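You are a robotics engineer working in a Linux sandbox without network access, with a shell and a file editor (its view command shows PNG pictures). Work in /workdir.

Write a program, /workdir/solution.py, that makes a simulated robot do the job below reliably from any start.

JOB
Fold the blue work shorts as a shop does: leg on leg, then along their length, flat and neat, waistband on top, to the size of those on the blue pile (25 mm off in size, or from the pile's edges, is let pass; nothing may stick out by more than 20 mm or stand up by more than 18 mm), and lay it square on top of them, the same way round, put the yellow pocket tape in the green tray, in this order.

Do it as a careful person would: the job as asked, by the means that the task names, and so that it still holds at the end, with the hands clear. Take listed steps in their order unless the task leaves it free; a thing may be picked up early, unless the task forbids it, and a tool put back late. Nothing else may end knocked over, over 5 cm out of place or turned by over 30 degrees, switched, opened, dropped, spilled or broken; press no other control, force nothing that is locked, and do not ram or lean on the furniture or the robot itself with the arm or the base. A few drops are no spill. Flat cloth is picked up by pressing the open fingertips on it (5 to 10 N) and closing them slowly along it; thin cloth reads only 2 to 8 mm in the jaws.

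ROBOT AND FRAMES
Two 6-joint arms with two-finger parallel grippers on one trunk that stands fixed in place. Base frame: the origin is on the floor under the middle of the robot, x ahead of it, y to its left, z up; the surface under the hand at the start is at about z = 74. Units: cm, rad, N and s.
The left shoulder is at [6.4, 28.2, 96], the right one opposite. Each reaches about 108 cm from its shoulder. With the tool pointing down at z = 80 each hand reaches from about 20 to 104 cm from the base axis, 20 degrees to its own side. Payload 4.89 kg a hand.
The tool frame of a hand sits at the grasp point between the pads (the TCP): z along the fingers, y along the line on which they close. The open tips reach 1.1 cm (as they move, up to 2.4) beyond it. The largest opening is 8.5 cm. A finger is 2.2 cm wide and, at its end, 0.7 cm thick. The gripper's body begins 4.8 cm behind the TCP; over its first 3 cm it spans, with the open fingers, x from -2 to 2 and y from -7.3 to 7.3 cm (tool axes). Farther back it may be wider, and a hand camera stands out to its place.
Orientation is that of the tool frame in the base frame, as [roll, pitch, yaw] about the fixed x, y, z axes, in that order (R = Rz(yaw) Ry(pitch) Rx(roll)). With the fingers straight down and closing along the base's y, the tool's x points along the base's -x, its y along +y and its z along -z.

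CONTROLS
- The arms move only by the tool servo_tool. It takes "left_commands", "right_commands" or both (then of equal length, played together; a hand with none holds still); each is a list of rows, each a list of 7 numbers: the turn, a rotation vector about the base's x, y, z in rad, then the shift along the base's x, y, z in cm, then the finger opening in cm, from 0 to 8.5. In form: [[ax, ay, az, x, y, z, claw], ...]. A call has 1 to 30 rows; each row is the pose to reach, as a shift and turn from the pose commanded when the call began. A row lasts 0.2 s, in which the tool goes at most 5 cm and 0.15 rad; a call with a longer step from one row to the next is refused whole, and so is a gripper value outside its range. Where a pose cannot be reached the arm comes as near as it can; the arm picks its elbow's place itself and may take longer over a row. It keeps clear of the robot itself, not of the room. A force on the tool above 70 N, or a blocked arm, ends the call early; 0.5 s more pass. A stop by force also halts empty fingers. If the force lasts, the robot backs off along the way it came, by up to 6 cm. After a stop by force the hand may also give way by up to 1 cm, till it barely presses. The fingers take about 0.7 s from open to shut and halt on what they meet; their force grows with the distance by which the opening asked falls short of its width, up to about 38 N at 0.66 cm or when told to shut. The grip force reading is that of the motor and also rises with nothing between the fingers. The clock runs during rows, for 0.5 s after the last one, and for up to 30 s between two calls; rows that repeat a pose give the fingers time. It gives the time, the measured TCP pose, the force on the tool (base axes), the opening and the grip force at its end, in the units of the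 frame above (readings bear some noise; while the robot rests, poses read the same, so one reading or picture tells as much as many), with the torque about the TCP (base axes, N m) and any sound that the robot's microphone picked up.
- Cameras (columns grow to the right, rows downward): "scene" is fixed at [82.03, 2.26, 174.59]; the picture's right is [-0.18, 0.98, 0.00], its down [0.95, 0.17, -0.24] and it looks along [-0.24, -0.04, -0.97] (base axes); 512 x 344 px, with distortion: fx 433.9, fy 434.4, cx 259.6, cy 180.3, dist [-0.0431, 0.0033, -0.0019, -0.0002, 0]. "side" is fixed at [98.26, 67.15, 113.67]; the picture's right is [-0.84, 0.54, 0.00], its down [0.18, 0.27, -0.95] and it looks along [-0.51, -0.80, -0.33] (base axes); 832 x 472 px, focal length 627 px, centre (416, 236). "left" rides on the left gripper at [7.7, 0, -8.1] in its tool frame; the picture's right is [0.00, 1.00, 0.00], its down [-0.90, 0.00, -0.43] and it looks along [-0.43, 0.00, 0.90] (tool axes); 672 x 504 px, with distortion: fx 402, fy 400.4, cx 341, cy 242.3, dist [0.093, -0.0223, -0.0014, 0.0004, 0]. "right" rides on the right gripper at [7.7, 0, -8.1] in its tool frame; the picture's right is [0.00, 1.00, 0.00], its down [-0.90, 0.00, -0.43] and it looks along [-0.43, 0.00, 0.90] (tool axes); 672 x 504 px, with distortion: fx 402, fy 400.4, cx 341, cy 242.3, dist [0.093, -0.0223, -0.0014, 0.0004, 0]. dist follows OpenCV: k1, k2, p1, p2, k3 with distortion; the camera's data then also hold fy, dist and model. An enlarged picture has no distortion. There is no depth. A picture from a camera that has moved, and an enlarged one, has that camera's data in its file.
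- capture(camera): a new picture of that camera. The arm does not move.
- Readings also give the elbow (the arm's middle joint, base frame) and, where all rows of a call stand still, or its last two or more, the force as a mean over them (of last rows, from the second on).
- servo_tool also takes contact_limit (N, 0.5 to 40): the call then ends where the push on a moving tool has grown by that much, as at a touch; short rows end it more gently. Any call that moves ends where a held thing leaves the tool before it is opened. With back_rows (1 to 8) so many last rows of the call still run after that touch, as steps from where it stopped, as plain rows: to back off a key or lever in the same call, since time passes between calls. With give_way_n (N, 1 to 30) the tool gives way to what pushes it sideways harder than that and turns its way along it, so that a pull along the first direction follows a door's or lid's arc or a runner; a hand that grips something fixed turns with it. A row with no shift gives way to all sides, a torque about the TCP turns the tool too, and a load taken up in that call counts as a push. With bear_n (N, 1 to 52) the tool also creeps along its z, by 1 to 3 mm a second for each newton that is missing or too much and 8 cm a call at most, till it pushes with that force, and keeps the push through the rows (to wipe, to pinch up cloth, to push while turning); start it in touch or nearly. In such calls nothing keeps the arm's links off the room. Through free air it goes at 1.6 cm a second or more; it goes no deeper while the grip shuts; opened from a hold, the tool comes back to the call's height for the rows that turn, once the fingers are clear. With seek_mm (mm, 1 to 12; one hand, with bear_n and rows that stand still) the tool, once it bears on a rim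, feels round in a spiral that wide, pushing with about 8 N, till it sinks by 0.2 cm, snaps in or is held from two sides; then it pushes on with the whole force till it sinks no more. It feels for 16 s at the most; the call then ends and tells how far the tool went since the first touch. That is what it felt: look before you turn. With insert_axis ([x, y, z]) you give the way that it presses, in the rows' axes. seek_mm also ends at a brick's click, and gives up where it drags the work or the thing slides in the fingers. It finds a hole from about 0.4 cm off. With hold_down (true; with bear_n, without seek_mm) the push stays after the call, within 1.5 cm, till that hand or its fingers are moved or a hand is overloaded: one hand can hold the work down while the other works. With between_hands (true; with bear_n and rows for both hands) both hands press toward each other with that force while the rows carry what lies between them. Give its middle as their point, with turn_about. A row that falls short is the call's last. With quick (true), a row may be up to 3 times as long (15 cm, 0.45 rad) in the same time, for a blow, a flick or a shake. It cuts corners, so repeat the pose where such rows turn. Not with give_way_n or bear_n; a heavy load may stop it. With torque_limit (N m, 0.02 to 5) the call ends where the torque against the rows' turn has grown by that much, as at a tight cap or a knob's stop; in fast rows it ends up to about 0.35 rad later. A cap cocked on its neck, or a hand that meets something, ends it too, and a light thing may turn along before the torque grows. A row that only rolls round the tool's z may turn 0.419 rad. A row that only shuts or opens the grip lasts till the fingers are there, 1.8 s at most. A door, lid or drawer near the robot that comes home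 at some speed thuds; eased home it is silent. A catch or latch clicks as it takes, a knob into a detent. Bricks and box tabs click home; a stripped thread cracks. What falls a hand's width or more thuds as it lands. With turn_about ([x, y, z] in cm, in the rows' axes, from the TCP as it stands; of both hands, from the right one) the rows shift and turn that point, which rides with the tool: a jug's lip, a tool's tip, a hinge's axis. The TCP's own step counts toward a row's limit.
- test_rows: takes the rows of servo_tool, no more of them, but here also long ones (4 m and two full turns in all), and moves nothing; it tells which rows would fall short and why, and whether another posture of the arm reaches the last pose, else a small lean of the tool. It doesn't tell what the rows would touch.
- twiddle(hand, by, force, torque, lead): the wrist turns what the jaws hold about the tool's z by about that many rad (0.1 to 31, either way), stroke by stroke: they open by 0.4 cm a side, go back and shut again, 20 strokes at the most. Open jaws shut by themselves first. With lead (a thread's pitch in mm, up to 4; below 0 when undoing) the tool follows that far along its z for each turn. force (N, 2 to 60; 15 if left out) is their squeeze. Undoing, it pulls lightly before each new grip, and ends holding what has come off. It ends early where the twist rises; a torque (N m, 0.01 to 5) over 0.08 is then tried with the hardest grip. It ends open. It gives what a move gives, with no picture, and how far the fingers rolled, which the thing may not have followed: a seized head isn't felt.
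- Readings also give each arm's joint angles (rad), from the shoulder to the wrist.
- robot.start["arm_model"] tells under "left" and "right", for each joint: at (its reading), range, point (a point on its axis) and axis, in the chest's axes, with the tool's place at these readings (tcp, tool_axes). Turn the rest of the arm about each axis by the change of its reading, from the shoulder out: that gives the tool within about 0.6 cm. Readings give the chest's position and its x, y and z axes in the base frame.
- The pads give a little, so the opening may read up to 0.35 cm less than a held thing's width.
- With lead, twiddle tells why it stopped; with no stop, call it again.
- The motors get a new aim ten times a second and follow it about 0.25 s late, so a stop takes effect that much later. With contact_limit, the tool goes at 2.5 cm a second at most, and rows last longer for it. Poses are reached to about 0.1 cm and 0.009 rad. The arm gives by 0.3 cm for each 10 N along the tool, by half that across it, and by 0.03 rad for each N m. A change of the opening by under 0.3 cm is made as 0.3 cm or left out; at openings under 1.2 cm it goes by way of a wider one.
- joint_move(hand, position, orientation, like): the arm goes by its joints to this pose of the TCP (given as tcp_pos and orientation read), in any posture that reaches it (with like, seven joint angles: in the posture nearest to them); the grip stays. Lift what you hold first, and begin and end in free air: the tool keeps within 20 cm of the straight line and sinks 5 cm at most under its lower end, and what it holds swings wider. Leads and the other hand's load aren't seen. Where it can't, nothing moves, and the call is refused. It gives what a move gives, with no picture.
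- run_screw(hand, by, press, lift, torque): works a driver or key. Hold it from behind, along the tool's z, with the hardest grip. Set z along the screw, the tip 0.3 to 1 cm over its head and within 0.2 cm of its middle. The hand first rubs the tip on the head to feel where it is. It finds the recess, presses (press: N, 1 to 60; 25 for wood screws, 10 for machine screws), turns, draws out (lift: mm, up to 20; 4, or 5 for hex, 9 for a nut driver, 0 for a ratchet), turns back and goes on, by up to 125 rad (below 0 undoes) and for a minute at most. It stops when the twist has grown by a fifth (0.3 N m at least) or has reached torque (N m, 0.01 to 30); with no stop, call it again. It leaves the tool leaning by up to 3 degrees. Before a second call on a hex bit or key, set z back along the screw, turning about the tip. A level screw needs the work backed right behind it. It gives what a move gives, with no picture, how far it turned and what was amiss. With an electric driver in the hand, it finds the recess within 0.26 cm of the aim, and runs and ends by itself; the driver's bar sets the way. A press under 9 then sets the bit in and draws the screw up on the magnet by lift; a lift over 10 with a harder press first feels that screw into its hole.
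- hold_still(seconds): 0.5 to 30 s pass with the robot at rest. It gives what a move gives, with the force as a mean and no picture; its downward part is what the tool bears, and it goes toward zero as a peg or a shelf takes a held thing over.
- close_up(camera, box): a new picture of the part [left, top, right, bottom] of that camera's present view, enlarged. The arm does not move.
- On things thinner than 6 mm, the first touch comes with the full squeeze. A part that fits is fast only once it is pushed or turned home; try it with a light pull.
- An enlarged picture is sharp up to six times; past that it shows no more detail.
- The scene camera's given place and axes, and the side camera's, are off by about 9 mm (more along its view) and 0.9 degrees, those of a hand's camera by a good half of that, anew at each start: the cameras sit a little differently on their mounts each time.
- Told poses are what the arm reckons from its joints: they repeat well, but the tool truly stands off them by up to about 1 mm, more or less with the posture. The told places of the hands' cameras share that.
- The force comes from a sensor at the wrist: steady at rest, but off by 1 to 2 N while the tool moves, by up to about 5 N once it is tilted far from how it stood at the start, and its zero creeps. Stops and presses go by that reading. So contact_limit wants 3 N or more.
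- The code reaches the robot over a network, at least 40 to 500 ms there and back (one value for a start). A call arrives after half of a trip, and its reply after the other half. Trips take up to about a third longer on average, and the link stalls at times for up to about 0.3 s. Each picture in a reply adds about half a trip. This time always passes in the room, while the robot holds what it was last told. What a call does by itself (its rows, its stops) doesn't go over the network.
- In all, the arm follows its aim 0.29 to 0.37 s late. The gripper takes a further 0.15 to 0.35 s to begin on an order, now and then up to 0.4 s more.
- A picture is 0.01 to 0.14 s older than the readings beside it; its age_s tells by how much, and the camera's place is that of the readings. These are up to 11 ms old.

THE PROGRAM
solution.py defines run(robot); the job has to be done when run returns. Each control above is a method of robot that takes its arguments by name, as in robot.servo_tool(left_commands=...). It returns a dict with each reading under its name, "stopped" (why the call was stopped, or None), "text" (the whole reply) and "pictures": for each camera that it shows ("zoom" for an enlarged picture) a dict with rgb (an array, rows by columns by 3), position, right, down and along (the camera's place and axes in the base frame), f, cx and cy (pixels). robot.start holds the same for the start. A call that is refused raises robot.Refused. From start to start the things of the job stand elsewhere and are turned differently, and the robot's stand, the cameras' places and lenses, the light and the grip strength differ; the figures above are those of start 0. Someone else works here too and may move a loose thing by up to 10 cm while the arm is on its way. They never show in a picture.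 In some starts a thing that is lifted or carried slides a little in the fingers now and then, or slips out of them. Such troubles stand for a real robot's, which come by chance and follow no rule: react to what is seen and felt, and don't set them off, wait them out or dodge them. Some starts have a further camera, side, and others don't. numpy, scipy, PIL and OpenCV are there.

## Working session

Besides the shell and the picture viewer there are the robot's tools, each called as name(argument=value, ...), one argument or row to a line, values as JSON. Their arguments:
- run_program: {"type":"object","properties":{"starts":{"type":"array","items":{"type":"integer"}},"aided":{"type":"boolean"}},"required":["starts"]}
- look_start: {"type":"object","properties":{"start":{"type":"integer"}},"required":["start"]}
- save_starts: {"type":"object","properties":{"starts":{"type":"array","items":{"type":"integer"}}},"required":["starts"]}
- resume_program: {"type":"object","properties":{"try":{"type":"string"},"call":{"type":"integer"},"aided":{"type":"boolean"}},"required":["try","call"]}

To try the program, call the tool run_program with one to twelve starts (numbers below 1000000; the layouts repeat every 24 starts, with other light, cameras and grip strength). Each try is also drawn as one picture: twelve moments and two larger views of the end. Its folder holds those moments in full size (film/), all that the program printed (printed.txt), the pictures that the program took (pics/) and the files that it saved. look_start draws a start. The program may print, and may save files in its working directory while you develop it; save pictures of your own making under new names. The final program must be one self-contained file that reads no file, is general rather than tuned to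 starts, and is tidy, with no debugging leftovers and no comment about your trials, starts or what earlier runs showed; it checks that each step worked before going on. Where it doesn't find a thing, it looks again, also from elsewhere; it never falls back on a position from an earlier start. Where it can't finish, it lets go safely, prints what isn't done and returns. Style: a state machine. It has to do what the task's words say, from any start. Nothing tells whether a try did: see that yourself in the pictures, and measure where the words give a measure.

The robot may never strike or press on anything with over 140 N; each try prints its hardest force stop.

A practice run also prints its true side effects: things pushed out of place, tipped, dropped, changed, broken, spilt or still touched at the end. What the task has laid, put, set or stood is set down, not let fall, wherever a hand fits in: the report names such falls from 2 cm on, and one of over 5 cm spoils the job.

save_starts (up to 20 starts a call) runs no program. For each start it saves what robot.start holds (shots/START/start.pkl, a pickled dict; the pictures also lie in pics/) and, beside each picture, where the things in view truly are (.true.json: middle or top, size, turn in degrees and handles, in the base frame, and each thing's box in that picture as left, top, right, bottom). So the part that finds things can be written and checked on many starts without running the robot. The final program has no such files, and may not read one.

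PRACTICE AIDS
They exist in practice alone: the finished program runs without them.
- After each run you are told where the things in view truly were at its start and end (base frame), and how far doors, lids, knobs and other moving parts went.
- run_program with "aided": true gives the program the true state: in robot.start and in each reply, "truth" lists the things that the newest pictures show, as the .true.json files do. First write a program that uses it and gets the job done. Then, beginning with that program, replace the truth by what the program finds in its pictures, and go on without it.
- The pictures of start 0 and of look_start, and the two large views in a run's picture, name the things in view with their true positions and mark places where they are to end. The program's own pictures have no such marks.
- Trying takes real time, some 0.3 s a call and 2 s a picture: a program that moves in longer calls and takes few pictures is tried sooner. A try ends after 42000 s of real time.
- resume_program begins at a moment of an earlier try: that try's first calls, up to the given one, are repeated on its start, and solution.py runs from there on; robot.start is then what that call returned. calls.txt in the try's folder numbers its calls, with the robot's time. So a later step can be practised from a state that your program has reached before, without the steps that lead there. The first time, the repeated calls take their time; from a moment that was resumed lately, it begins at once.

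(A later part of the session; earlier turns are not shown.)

```bash
cd /workdir; ls; ls dev; cat dev/all.sh; cat dev/mk.sh; cat dev/e17.py; wc dev/core.py dev/job.py
```

```text
dev
pics
runs
shots
solution.py
start0
all.sh
c1.py
c2.py
chain.py
chain10.py
chain11.py
chain2.py
chain3.py
chain4.py
chain5.py
chain6.py
chain7.py
chain8.py
chain9.py
core.py
core_e11.py
core_e12.py
core_e13.py
core_e13a.py
core_e14.py
core_e15.py
core_e16.py
core_e4.py
core_e5.py
dbg.py
e1.py
e10.py
e11.py
e12.py
e13.py
e14.py
e15.py
e16.py
e17.py
e2.py
e3.py
e4.py
e5.py
e6.py
f1.py
geo.py
ideal.py
job.py
job_e11.py
job_e12.py
job_e13.py
job_e13a.py
job_e14.py
job_e15.py
job_e16.py
kin.py
lib0.py
m1.png
m15.png
m2.png
m3.png
m9.png
maps.py
mk.sh
mk36.py
mock.py
mont.py
off.py
r1.py
r11.py
r12.py
r13.py
r14.py
r15.py
r16.py
r17.py
r18.py
r19.py
r2.py
r3.py
r4.py
r5.py
r6.py
s1.py
s10.py
s11.py
s12.py
s13.py
s14.py
s15.py
s16.py
s17.py
s18.py
s19.py
s2.py
s20.py
s21.py
s22.py
s23.py
s24.py
s3.py
s4.py
s5.py
s6.py
s7.py
s8.py
s9.py
six.sh
skills.py
skills_e4.py
skills_e5.py
t1.py
t2.py
t3.py
v1.py
v2.py
v3.py
w1.py
w2.py
w3.py
w4.py
w5.py
w6.py
w7.py
x1.py
cd /workdir/dev; sh mk.sh ${3:-e14.py}
(python3 ideal.py $1 > /tmp/m1.txt 2>&1 &  python3 ideal.py $2 > /tmp/m2.txt 2>&1; wait); cat /tmp/m1.txt /tmp/m2.txt | grep -v '^STACK [0-9]\|^SMOOTH [0-9]\|^skew\|^FLING [0-9]\|^doubled' | uniq -c | sed 's/^ *1 //; s/SURVEY CALIBRATE[ PARK_TAPE]* INSPECT LIFT_HEAP TAKE_TAIL SPREAD INSPECT/../; s/LEG_ON_LEG LAY_DOUBLED CHECK_LEGS FOLD FLING STACK SMOOTH CHECK_STACK STOW_TAPE CHECK_TAPE/OK/' | cut -c1-520
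cd /workdir/dev; cat core.py job.py dbg.py $1 > ../solution.py
class Dev(Logged):
    CAP = 260.0
    MOST_STACKINGS = 1
    def __init__(s, robot):
        super().__init__(robot); old = s.hands.check_holds; s.n = 0
        def check(hands=HANDS):
            if s.spy.tag == 'LAY_DOUBLED' and s.hands.tips()['left'][2] > 90: s.snap('side', 'scene')
            old(hands)
        s.hands.check_holds = check
    def low(s, eye, target):
        old = s.spy.tag; s.spy.tag = 'low'
        try:
            goal = gaze(eye, target)
            hand = first(h for h in HANDS if s.body.arm[h].reaches(goal.pos, goal.rot))
            if hand: s.hands.look({hand: goal})
        except Trouble as e: log('no low view', e)
        s.snap('side'); s.spy.tag = old
    def step(s, state):
        if state in (State.FOLD, State.FLING, State.STACK, State.SMOOTH, State.LAY_DOUBLED, State.CHECK_LEGS, State.LEG_ON_LEG): s.CAP += 14
        nxt = super().step(state)
        if state is State.FOLD: log('skew', s.skew); print('skew %.1f' % s.skew)
        if state in (State.FLING, State.STACK, State.SMOOTH): log('on pile', s.own(s.scene.pile)); print(state.name, s.swings, nxt.name, s.own(s.scene.pile)[:120])
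        if state is State.STACK: s.snap('scene', 'side')
        if state is State.CHECK_LEGS: print('doubled', nxt.name, s.own(s.doubled)[:120])
        if state is State.CHECK_STACK:
            log('truth', s.spy.truth); P = s.scene.pile
            s.low(at(P.place((-2.0, -36.0)), TABLE_Z + 16.0), at(P.place((12.0, 10.0)), PILE_TOP))
        return nxt
def run(robot): Dev(robot).run()
  728  4074 33646 dev/core.py
  939  5841 52327 dev/job.py
 1667  9915 85973 total
```

```bash
cd /workdir; sed -n 1,420p dev/job.py
```

```text
# ---------------------------------------------------------------- the table

class Scene:
    """What is known of the table and of the things on it, and where there is room."""

    def __init__(self, arm):
        self.arm = arm
        self.table = self.pile = self.tray = self.tape = None

    def take_stock(self, pics):
        """Tells whether the pictures show all the things."""
        self.pile = find_pile(pics, self.table)
        self.tray = first(find_tray(pic, self.table) for pic in pics[::-1])
        self.tape = first(find_tape(pic, self.table) for pic in pics[::-1])
        return all((self.pile, self.tray, self.tape))

    def pile_mask(self):
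        return Grid.fill(self.pile.place(PILE_OUTLINE))

    def tray_mask(self):
        return Grid.fill(self.tray.place(TRAY_OUTLINE))

    def shorts(self, pics):
        views = [TopView(pic, TABLE_Z + 0.7, self.table.mask) for pic in pics]
        inside = self.table.clearance(Grid.XY)
        cloth = Grid.morph(cloth_in(views) & (inside > 0.5) & ~Grid.morph(self.pile_mask(), cv2.MORPH_DILATE, 2.0), cv2.MORPH_CLOSE, 0.5)
        parts = Grid.blobs(np.where(inside < 2.5, Grid.morph(cloth, cv2.MORPH_OPEN, 1.25), Grid.morph(cloth, cv2.MORPH_OPEN, 0.5)), 100.0)
        return Shorts(views, parts[0]) if parts else None

    def loose_mask(self):
        return self.tray_mask() | (np.linalg.norm(Grid.XY - self.tape.origin, axis=2) < 3.5)

    def from_things(self, xy):
        """How far a point lies from the pile, the tray and the tape."""
        return float(Grid.outside(self.pile_mask() | self.loose_mask())(xy))

    def room_to_pinch(self, xy):
        return self.table.clearance(xy) > 2.0 and self.from_things(xy) > 4.5

    def tape_is_parked(self):
        return (self.tray.origin - self.tape.origin) @ self.table.across > 0.0

    def parking_place(self, shorts, hand):
        """Free table within reach of that hand and of the right one, as far to the pile's side as can be."""
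        places = Grid.XY[::2, ::2].reshape(-1, 2)
        free = (self.table.clearance(places) > 6.0) & (Grid.outside(self.pile_mask() | self.tray_mask())(places) > 7.0)
        free &= shorts.outside(places) > 8.0
        for arm in (self.arm[hand], self.arm["right"]):
            free &= np.abs(np.linalg.norm(places - arm.base[:2], axis=1) - 60.0) < 29.0
        return places[free][np.argmin(places[free] @ (self.table.across + 0.5 * self.table.inward))] if free.any() else None

    def tape_yaw(self, liked):
        """The heading nearest to the liked one at which the open fingers stay clear of the tray and the pile."""
        outside, xy = Grid.outside(self.pile_mask() | self.tray_mask()), self.tape.origin
        yaws = [liked] if outside(xy) < 0.0 else liked + np.array([0.0, 30.0, -30.0, 60.0, -60.0, 90.0])
        return max(yaws, key=lambda yaw: min(*outside(xy + np.outer((-4.7, 4.7), left_of(direction(yaw)))), 3.0))

    def best_frame(self, yaws, lies, sweeps, reaches, liking, overhang=-2.0):
        """The frame in which cloth lies on free table, sweeps over no thing and is within the hands' reach."""
        origins = Grid.XY[::8, ::8].reshape(-1, 2)
        origins = origins[(self.table.clearance(origins) > -overhang) & (origins[:, 0] < 106.0)]
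        pile, loose = Grid.morph(self.pile_mask(), cv2.MORPH_DILATE, 2.5), Grid.morph(self.loose_mask(), cv2.MORPH_DILATE, 7.0)
        off_table, fragile = self.table.clearance(Grid.XY) < 1.0, np.where(loose, 2.0, 0.1 * pile)
        best = (np.inf,)
        for yaw in yaws:
            frame = Frame((0.0, 0.0), yaw)
            cost = liking(origins, yaw) + 400.0 * Grid.read(fragile, origins[:, None] + frame.place(sweeps)).mean(1)
            for points, weight in lies:
                places = origins[:, None] + frame.place(points)
                cost += weight * Grid.read(off_table, places).mean(1) + 3.0 * max(weight, 40.0) * Grid.read(pile | loose, places).mean(1)
            for hand, point, limit, weight in reaches:
                over = np.linalg.norm(origins + frame.place(point) - self.arm[hand].base[:2], axis=1) - limit
                cost += weight * (np.maximum(over, 0.0) + 0.08 * np.maximum(over + 10.0, 0.0))
            best = min(best, (cost.min(), yaw, *origins[np.argmin(cost)]))
        return Frame(best[2:], best[1])

    def place_to_spread(self, even=False, by_hems=False):
        """At the middle of the edge that the hands hold, with the cloth ahead of it.

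        Shorts that hang evenly are laid with their seam within reach; only when held by the hems may they overhang for that.
        """
        shape = patch((0.0, 44.0), (-1.0, 1.0), 9)
        shape[:, 1] *= np.interp(shape[:, 0], (0.0, 16.0, 44.0), (29.0, 28.0, 19.0))
        shape[:, 1] -= 0.0 if even else np.interp(shape[:, 0], (0.0, 16.0, 44.0), (0.0, 5.0, 3.0))
        held = shape[:, 0] < 6.0
        reaches = [(h, (0.0, -27.0 * SIDE[h]), 95.0, 3.0) for h in HANDS]
        far_hand = "left" if self.table.yaw > -20.0 else "right"
        reaches += [(OTHER[far_hand], (19.0, 0.0), 92.0, 4.0), (far_hand, (43.0, 0.0), 96.0, 4.0)] if even else []

        def liking(origins, yaw):
            hanging = np.maximum(2.0 - self.table.clearance(origins), 0.0)
            return 0.2 * abs(yaw - self.table.yaw) + 0.05 * np.abs(origins[:, 1]) + 0.3 * np.maximum(44.0 - origins[:, 0], 0.0) + 0.6 * hanging

        return self.best_frame(self.table.yaw + np.arange(-15.0, 31.0, 5.0), [(shape[~held], 150.0), (shape[held], 16.0 if by_hems else 150.0)],
                               shape, reaches, liking, 6.0 if by_hems else -2.0)

    def place_to_double(self, waist_hand, droop):
        """At the waist's end of the fold, with the waist's hand on its own side of the other."""
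        shape, side, trailing = along_outline(HALF_SHORTS, 3.0), SIDE[waist_hand], direction(90.0 + droop)
        hem = shape[:, 0] < -36.0

        def liking(origins, yaw):
            setting_out = origins + Frame((0.0, 0.0), yaw).place((-26.0, 2.0) + 50.0 * trailing)
            cramped = np.maximum(80.0 - origins[:, 0], 0.0) + 4.0 * np.maximum(origins[:, 1] - 0.45 * origins[:, 0], 0.0)
            return 0.4 * abs(side * yaw - 5.0) + 0.15 * cramped + 1.5 * np.maximum(37.0 - setting_out[:, 0], 0.0)

        return self.best_frame(side * np.arange(0.0, 56.0, 5.0), [(patch((-32.0, -22.0), (0.0, 29.0), 6), 300.0), (shape[~hem], 100.0), (shape[hem], 35.0)],
                               np.vstack([shape + trail * trailing for trail in (0.0, 10.0, 20.0)]),
                               [(waist_hand, (0.0, 0.0), 100.0, 3.0), (OTHER[waist_hand], (-24.0, 2.0), 97.0, 3.0), ("right", (-27.0, 25.0), 94.0, 3.0)], liking)


# ---------------------------------------------------------------- handling

Pinch = namedtuple("Pinch", "cost yaw pose")


class Hands:
    """The handling steps that the job is made of."""

    CLEAR_Z = TABLE_Z + 14.0
    NEAREST = 34.0
    LEAST_GAP = -3.0

    def __init__(self, body):
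        self.body, self.arm = body, body.arm
        self.twist = {h: -90.0 for h in HANDS}
        self.misses = 0

    @staticmethod
    def aside(hand):
        return Pose(np.array([44.0, 46.0 * SIDE[hand], 116.0]), DOWN, WIDE)

    def above(self, hand, pose, height):
        """The pose raised, and drawn in or out as far as the reach asks."""
        return pose._replace(pos=self.arm[hand].within(pose.pos + height * UP, pose.rot))

    def travel(self, goals, move=None):
        """Free hands go to the goals clear of the table; an idle hand makes way."""
        move = move or self.body.move()
        for idle in set(HANDS) - set(goals) - set(self.holding()):
            if self.body.gap({**goals, idle: move.end(idle)}) < 8.0:
                goals = {**goals, idle: self.aside(idle)}
        ends = {h: move.end(h) for h in HANDS}
        low = [h for h in goals if ends[h].pos[2] < self.CLEAR_Z - 2.0]
        if self.body.gap(ends) < 2.0:
            for hand in sorted(low, key=lambda h: -SIDE[h] * ends[h].pos[1]):
                parted = ends[hand]._replace(pos=ends[hand].pos + (0.0, 7.0 * SIDE[hand], 0.0))
                move.to({hand: self.above(hand, parted, self.CLEAR_Z - parted.pos[2])}, step=6.0)
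        elif low:
            move.to({h: self.above(h, ends[h], self.CLEAR_Z - ends[h].pos[2]) for h in low}, step=6.0)
        wound = {h: Pose(None, turn(move.end(h).rot[:, 2], -self.arm[h].roll(move.end(h))) @ move.end(h).rot) for h, goal in goals.items()
                 if abs(self.arm[h].roll(goal) - self.arm[h].roll(move.end(h))) > 140.0}
        return (move.to(wound, step=12.0) if wound else move).to(goals, step=10.0)

    def look(self, goals):
        """Pictures from the goals, or from as near to them as the arms come in two goes."""
        for _ in range(2):
            if not self.travel(goals).wait(goals, 1).play():
                break
        return [self.body.capture(hand) for hand in goals]

    def look_at(self, places, distance):
        """Pictures of a place for each hand, taken together where the arms leave each other room."""
        goals = {h: self.body.viewpoint(h, xy, distance) for h, xy in places.items()}
        if len(goals) == 2 and self.body.gap(goals) < 0.0:
            return [self.look({h: goal})[0] for h, goal in goals.items()]
        return self.look(goals)

    def look_over(self, centre, distance):
        return self.look({h: self.body.viewpoint(h, centre + (0.0, 15.0 * SIDE[h]), distance, 0.0) for h in HANDS})

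    # -- the tape

    def tape_pose(self, hand, xy, yaw, z):
        """Fingers round the tape, closing across the heading yaw."""
        arm, pos = self.arm[hand], at(xy, z)
        yaw = arm.azimuth(pos) + wrap(yaw - arm.azimuth(pos), 180.0)
        rots = (tool(yaw, tilt, arm.azimuth(pos)) for tilt in sorted(range(-20, 31, 5), key=abs))
        return first(Pose(pos, rot) for rot in rots if arm.reaches(pos, rot) and arm.reaches(at(xy, TAPE_GRIP_Z - 1.0), rot))

    def take_tape(self, hand, xy, yaw):
        pose = self.tape_pose(hand, xy, yaw, TAPE_GRIP_Z)
        if not pose:
            raise Trouble("the tape is out of reach")
        move = self.travel({hand: self.above(hand, pose, 9.0)._replace(grip=WIDE), OTHER[hand]: self.aside(OTHER[hand])})
        move.to({hand: self.above(hand, pose, 4.5)}, step=3.0).run()
        self.body.move().to({hand: pose}, step=1.0).run(contact_limit=8.0)
        self.body.move().to({hand: Pose(grip=3.8)}).run()
        self.check_tape(hand)

    def has_tape(self, hand):
        return self.body.aim[hand].grip == 3.8 and self.body.opening(hand) > 4.3

    def check_tape(self, hand):
        if not self.has_tape(hand):
            raise Trouble("the tape is not in the fingers")

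    def carry_tape(self, hand, corners_of_way, yaw, things):
        """Carries the tape just over the table, rising only over the things in its way, given as (mask, height)."""
        way = [self.body.pos(hand)[:2], *corners_of_way]
        route = np.vstack([line_between(p, q, 4.0)[1:] for p, q in zip(way, way[1:])])
        heights = np.max([np.clip(10.0 - Grid.outside(mask)(np.vstack([way[:1], route])), 1.4, height) for mask, height in things], axis=0)
        move = self.body.move().shift([hand], heights[0] * UP, step=3.0)
        for xy, height in zip(route, heights[1:]):
            pose = self.tape_pose(hand, xy, yaw, TAPE_GRIP_Z + height)
            if not pose:
                raise Trouble("the tape's way is out of reach")
            move.to({hand: pose}, step=6.0)
        return move

    def set_tape_down(self, hand):
        """Lowers the tape till it touches, then opens."""
        for _ in range(3):
            self.body.move().to({hand: Pose(at(self.body.pos(hand), TAPE_GRIP_Z - 0.1))}, step=0.6).play(contact_limit=4.0)
            if self.body.pos(hand)[2] < TAPE_GRIP_Z + 0.6:
                break
        self.body.move().shift([hand], 0.1 * UP, grip=self.body.opening(hand) + 1.4).wait([hand], 3).shift([hand], 6.0 * UP, step=3.0).run()

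    # -- pinching cloth

    def pinch_options(self, hand, xy, yaw, opening=4.5, slack=0, height=0.0, leans=(0,)):
        """Open fingertips on the cloth at xy, closing across the heading yaw or nearly so."""
        arm, options = self.arm[hand], []
        azimuth, reach = arm.azimuth(xy), finger_reach(opening)
        for change, least in product(range(-slack, slack + 1, 15), leans):
            turned = azimuth + wrap(yaw + change - azimuth, 180.0)
            for tilt in range(least, 46, 5):
                sin, cos = np.sin(np.radians(tilt)), np.cos(np.radians(tilt))
                pose = Pose(at(xy - (reach - 1.0) * sin * direction(turned), TABLE_Z + height + 0.6 + reach * cos + 0.9 * abs(sin)),
                            tool(turned, tilt), opening)
                if arm.reaches(pose.pos, pose.rot):
                    options.append(Pinch(abs(tilt) + 0.4 * abs(change), turned, pose))
                    break
        return sorted(options, key=lambda option: option.cost)

    def pinch_pair(self, places, **manner):
        """The most upright pinches that leave room between the arms, with their cost; each place is (xy, yaw) or (xy, yaw, opening)."""
        options = [self.pinch_options(h, *places[h], **manner)[:7] for h in HANDS]
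        rated = [(self.body.gap({"left": left.pose, "right": right.pose}), left, right) for left, right in product(*options)]
        return min(((left.cost + right.cost + 8.0 * max(-gap, 0.0), {"left": left, "right": right})
                    for gap, left, right in rated if gap > self.LEAST_GAP), key=lambda r: r[0], default=(np.inf, None))

    def note_twist(self, pinches):
        """Notes how the pinching hands stand to the line between both hands."""
        left, right = (pinches[h].pose.tip if h in pinches else self.tips()[h] for h in HANDS)
        self.twist.update({h: pinch.yaw - heading(left - right) for h, pinch in pinches.items()})

    def pinch(self, pinches, ease=0.0, rows=6):
        """Pinches the cloth up; if a hand misses, the pinching hands let go again."""
        poses = {h: pinch.pose for h, pinch in pinches.items()}
        self.note_twist(pinches)
        self.misses += 1
        move = self.travel({h: self.above(h, pose, 11.0) for h, pose in poses.items()})
        move.to({h: self.above(h, pose, 2.5) for h, pose in poses.items()}, step=4.3).to(poses, rows=2).run()
        self.body.move().wait(poses, 3).wait(poses, rows, grip=0.0).wait(poses, 4).run(bear_n=7.0)
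        middle = np.mean([pose.pos for pose in poses.values()], axis=0)
        self.body.move().to({h: self.above(h, pose._replace(pos=pose.pos + ease * unit(middle - pose.pos), grip=0.0), 4.0)
                             for h, pose in poses.items()}, step=2.0).run()
        if not set(poses) <= set(self.holding()):
            self.let_go(self.body.move().to({h: Pose(pose.pos + 0.5 * UP) for h, pose in poses.items()}), poses)
            raise Trouble("a pinch missed the cloth")
        self.misses = 0

    def holding(self):
        return [h for h in HANDS if self.body.aim[h].grip == 0.0 and self.body.opening(h) > 0.09]

    def check_holds(self, hands=HANDS):
        if not set(hands) <= set(self.holding()):
            raise Trouble("the cloth slipped out")

    def let_go(self, move, hands, opening=3.0):
        """Opens, and draws the fingers back along themselves."""
        move.wait(hands, 2, grip=opening).wait(hands, 3)
        move.to({h: Pose(move.end(h).pos - 2.5 * move.end(h).rot[:, 2]) for h in hands}, step=2.5)
        drawn = {h: Pose(move.end(h).pos + 2.0 * (UP - move.end(h).rot[:, 2]), move.end(h).rot) for h in hands}
        both = len(drawn) == 2 and self.as_turned({h: pose.tip for h, pose in drawn.items()}, {h: pose.rot for h, pose in drawn.items()})
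        move.to(both or {h: self.arm[h].leaning(pose.tip, pose.rot) or pose for h, pose in drawn.items()}).play()

    # -- carrying cloth

    def tips(self):
        return {h: Pose(self.body.pos(h), self.body.rot(h)).tip for h in HANDS}

    def span(self):
        return dist(*self.tips().values())

    def held_at(self, hand, tip, yaw, lean=np.eye(3)):
        """The pose of a hand that holds cloth, turned with it as far as the wrist allows."""
        azimuth = self.arm[hand].azimuth(tip)
        return self.arm[hand].leaning(tip, lean @ tool(azimuth + np.clip(wrap(yaw - azimuth), -145.0, 145.0)))

    def held_near(self, hand, xy, height, yaw):
        """The goal of one hand that holds cloth at that height over xy, or as near to it as the arm reaches."""
        nearer = (mix(xy, self.arm[hand].base[:2], share) for share in np.arange(0.0, 0.5, 0.03))
        pose = first(self.held_at(hand, at(place, TABLE_Z + height), yaw) for place in nearer)
        if not pose:
            raise Trouble("the arm cannot hold the cloth there")
        return {hand: pose}

    def parted(self, poses_for):
        """The poses for the least angle by which the hands lean apart to leave room between the arms, or None if out of reach."""
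        options = []
        for poses in map(poses_for, range(0, 31, 6)):
            if not all(poses.values()):
                break
            options.append((self.body.gap(poses), poses))
            if options[-1][0] > -1.5:
                break
        return max(options, key=lambda option: option[0], default=(0.0, None))[1]

    def pair(self, tips, roll=0.0):
        """Both hands with their fingertips there and rolled ahead round the line between them."""
        line = unit(tips["left"] - tips["right"])
        slope = np.degrees(np.arcsin(line[2]))
        return self.parted(lambda apart: {h: self.held_at(h, tips[h], heading(line) + self.twist[h],
                                                          turn(-line, roll) @ turn(np.cross(line, UP), slope - SIDE[h] * apart)) for h in HANDS})

    def as_turned(self, tips, rots):
        """Both hands with their fingertips there and turned so, as nearly as reach and room allow."""
        axis = np.cross(tips["left"] - tips["right"], UP)
        return self.parted(lambda apart: {h: self.arm[h].leaning(tips[h], turn(axis, -SIDE[h] * apart) @ rots[h]) for h in HANDS})

    def abreast(self, frame, span, height, roll=0.0):
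        return self.pair({h: at(frame.place((0.0, -SIDE[h] * span / 2)), TABLE_Z + height) for h in HANDS}, roll)

    def farthest_abreast(self, frame, span, height):
        """The farthest frame ahead at which both hands hold cloth; where one arm's reach is short, the other hand leads."""
        short = max(HANDS, key=lambda h: dist(frame.place((40.0, -SIDE[h] * span / 2)), self.arm[h].base[:2]))
        for ahead, lead in product(np.arange(46.0, 19.0, -1.5), (0.0, 10.0, 20.0)):
            far = Frame(frame.place((ahead, 0.0)), frame.yaw + SIDE[short] * lead)
            if (ahead < 38.0 or not lead) and self.abreast(far.moved((2.5, 0.0)), span, height):
                return far
        raise Trouble("the arms cannot hold the cloth there")

    def shake(self, far, span, profile):
        """Poses along a profile of (ahead, height) from that frame; the wrists stay still, so that the rows keep their time."""
        poses = self.abreast(far, span, profile[0, 1], 25.0)
        if not poses:
            raise Trouble("the arms cannot hold the cloth there")
        return [{h: pose._replace(pos=pose.pos + at(ahead * far.a, height - profile[0, 1])) for h, pose in poses.items()} for ahead, height in profile]

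    def carry(self, goals, lift, step):
        """Lifts both hands and takes them to the goals with an easy start and stop, keeping the cloth between them taut."""
        if not goals:
            raise Trouble("the arms cannot hold the cloth there")
        move, starts = self.body.move(), dict(self.body.aim)
        spins = {h: Rotation.from_matrix(goals[h].rot @ starts[h].rot.T).as_rotvec() for h in HANDS}
        middles = [(p["left"].tip + p["right"].tip) / 2 for p in (starts, goals)]
        lines = [p["left"].tip - p["right"].tip for p in (starts, goals)]
        rows = max(max((dist(starts[h].tip, goals[h].tip) + lift) / step, np.linalg.norm(spins[h]) / (0.035 * step)) for h in HANDS)
        for s in np.linspace(0.0, 1.0, int(1.5 * rows) + 3)[1:-1]:
            s = s * s * (3 - 2 * s)
            middle = (1 - s) ** 2 * middles[0] + 2 * s * (1 - s) * (middles[0] + lift * UP) + s ** 2 * middles[1]
            half = unit(mix(*lines, s ** 2)) * mix(*np.linalg.norm(lines, axis=1), s) / 2
            poses = self.as_turned({h: middle + SIDE[h] * half for h in HANDS},
                                   {h: Rotation.from_rotvec(s ** 2 * spins[h]).as_matrix() @ starts[h].rot for h in HANDS})
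            if poses:
                move.to(poses, step=12.0)
        return move.to(goals, step=12.0)

    def upend(self, upper, slope):
        """Raises one hand over the other, till the line between them has that slope and points away from the robot, and then both."""
        tips, lower, span = self.tips(), OTHER[upper], self.span()
        start = heading(tips[upper] - tips[lower])

        def poses(height, advance, end):
            share = min((height - 4.0) / 16.0, 1.0)
            angle, way = np.radians(slope * share), at(direction(mix(start, end, share)), 0.0)
            low = at(tips[lower], TABLE_Z + height) + advance * span * (1.0 - np.cos(angle)) * way
            return self.pair({lower: low, upper: low + span * (np.cos(angle) * way + np.sin(angle) * UP)})

        paths = ([poses(height, advance, end) for height in (*np.linspace(6.0, 20.0, 9), 24.5, 29.0, 33.0)]
                 for end, advance in product(SIDE[upper] * np.array([5.0, 25.0, 45.0]), (0.6, 0.3, 0.0, -0.3)))
        return self.follow(self.body.move(), first(path for path in paths if all(path) and min(map(self.body.gap, path)) > self.LEAST_GAP))

    def tighten(self, most):
        """Draws the hands apart till the cloth is taut; returns the span."""
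        self.check_holds()
        tips = self.tips()
        half = unit(tips["left"] - tips["right"]) * max(most - self.span(), 1.0) / 2
        self.body.move().to({h: Pose(self.body.pos(h) + SIDE[h] * half) for h in HANDS}, step=1.0).play(contact_limit=4.0)
        self.check_holds()
        return self.span()

    def drape(self, ends, drag, depth, run, roll=0.0):
        """Poses that lay hanging cloth down by drawing it along the heading drag till the fingertips are at ends.

        The hands go well ahead just as the hem touches down, so that it trails and does not tuck under.
        """
        way = at(direction(drag), 0.0)
        drop = {h: depth + ends[h] @ way - min(end @ way for end in ends.values()) for h in HANDS}
        sunk = np.array([-4.0, 0.0, 8.0, max(drop.values())])
        behind = np.array([run - depth - 4.0, run - depth, min(run - depth, 4.0), 0.0])
        gone = np.r_[0.0, np.cumsum(np.hypot(np.diff(sunk), np.diff(sunk - behind)))]
        stages = np.r_[0.0, np.linspace(gone[1], gone[-1], int(gone[-1] / 4.6) + 1)]
        path = []
        for down, lag in zip(np.interp(stages, gone, sunk), np.interp(stages, gone, behind)):
            rise = {h: max(drop[h] - down, 0.0) for h in HANDS}
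            path.append(self.pair({h: ends[h] + (rise[h] + 1.5) * UP - (rise[h] + lag) * way for h in HANDS},
                                  roll * max(3.0 * down / sunk[-1] - 2.0, 0.0)))
        return path + [self.pair(ends, roll)]

    def longest_drape(self, ends, drag, depth, longest, roll=0.0):
        """The drape with the longest run that the arms can make."""
        for run, share in product(np.arange(longest, depth / 2, -3.0), (1.0, 0.5, 0.0)):
            path = self.drape(ends, drag, depth, run, share * roll)
            if all(path) and all(p.tip[0] > self.NEAREST for p in path[0].values()) and min(map(self.body.gap, path[::-2])) > self.LEAST_GAP:
                return path
        return None

    def follow(self, move, path, step=7.0):
        if not (path and all(path)):
            raise Trouble("the arms cannot lay the cloth there")
        for poses in path:
            move.to(poses, step=step)
        return move
```

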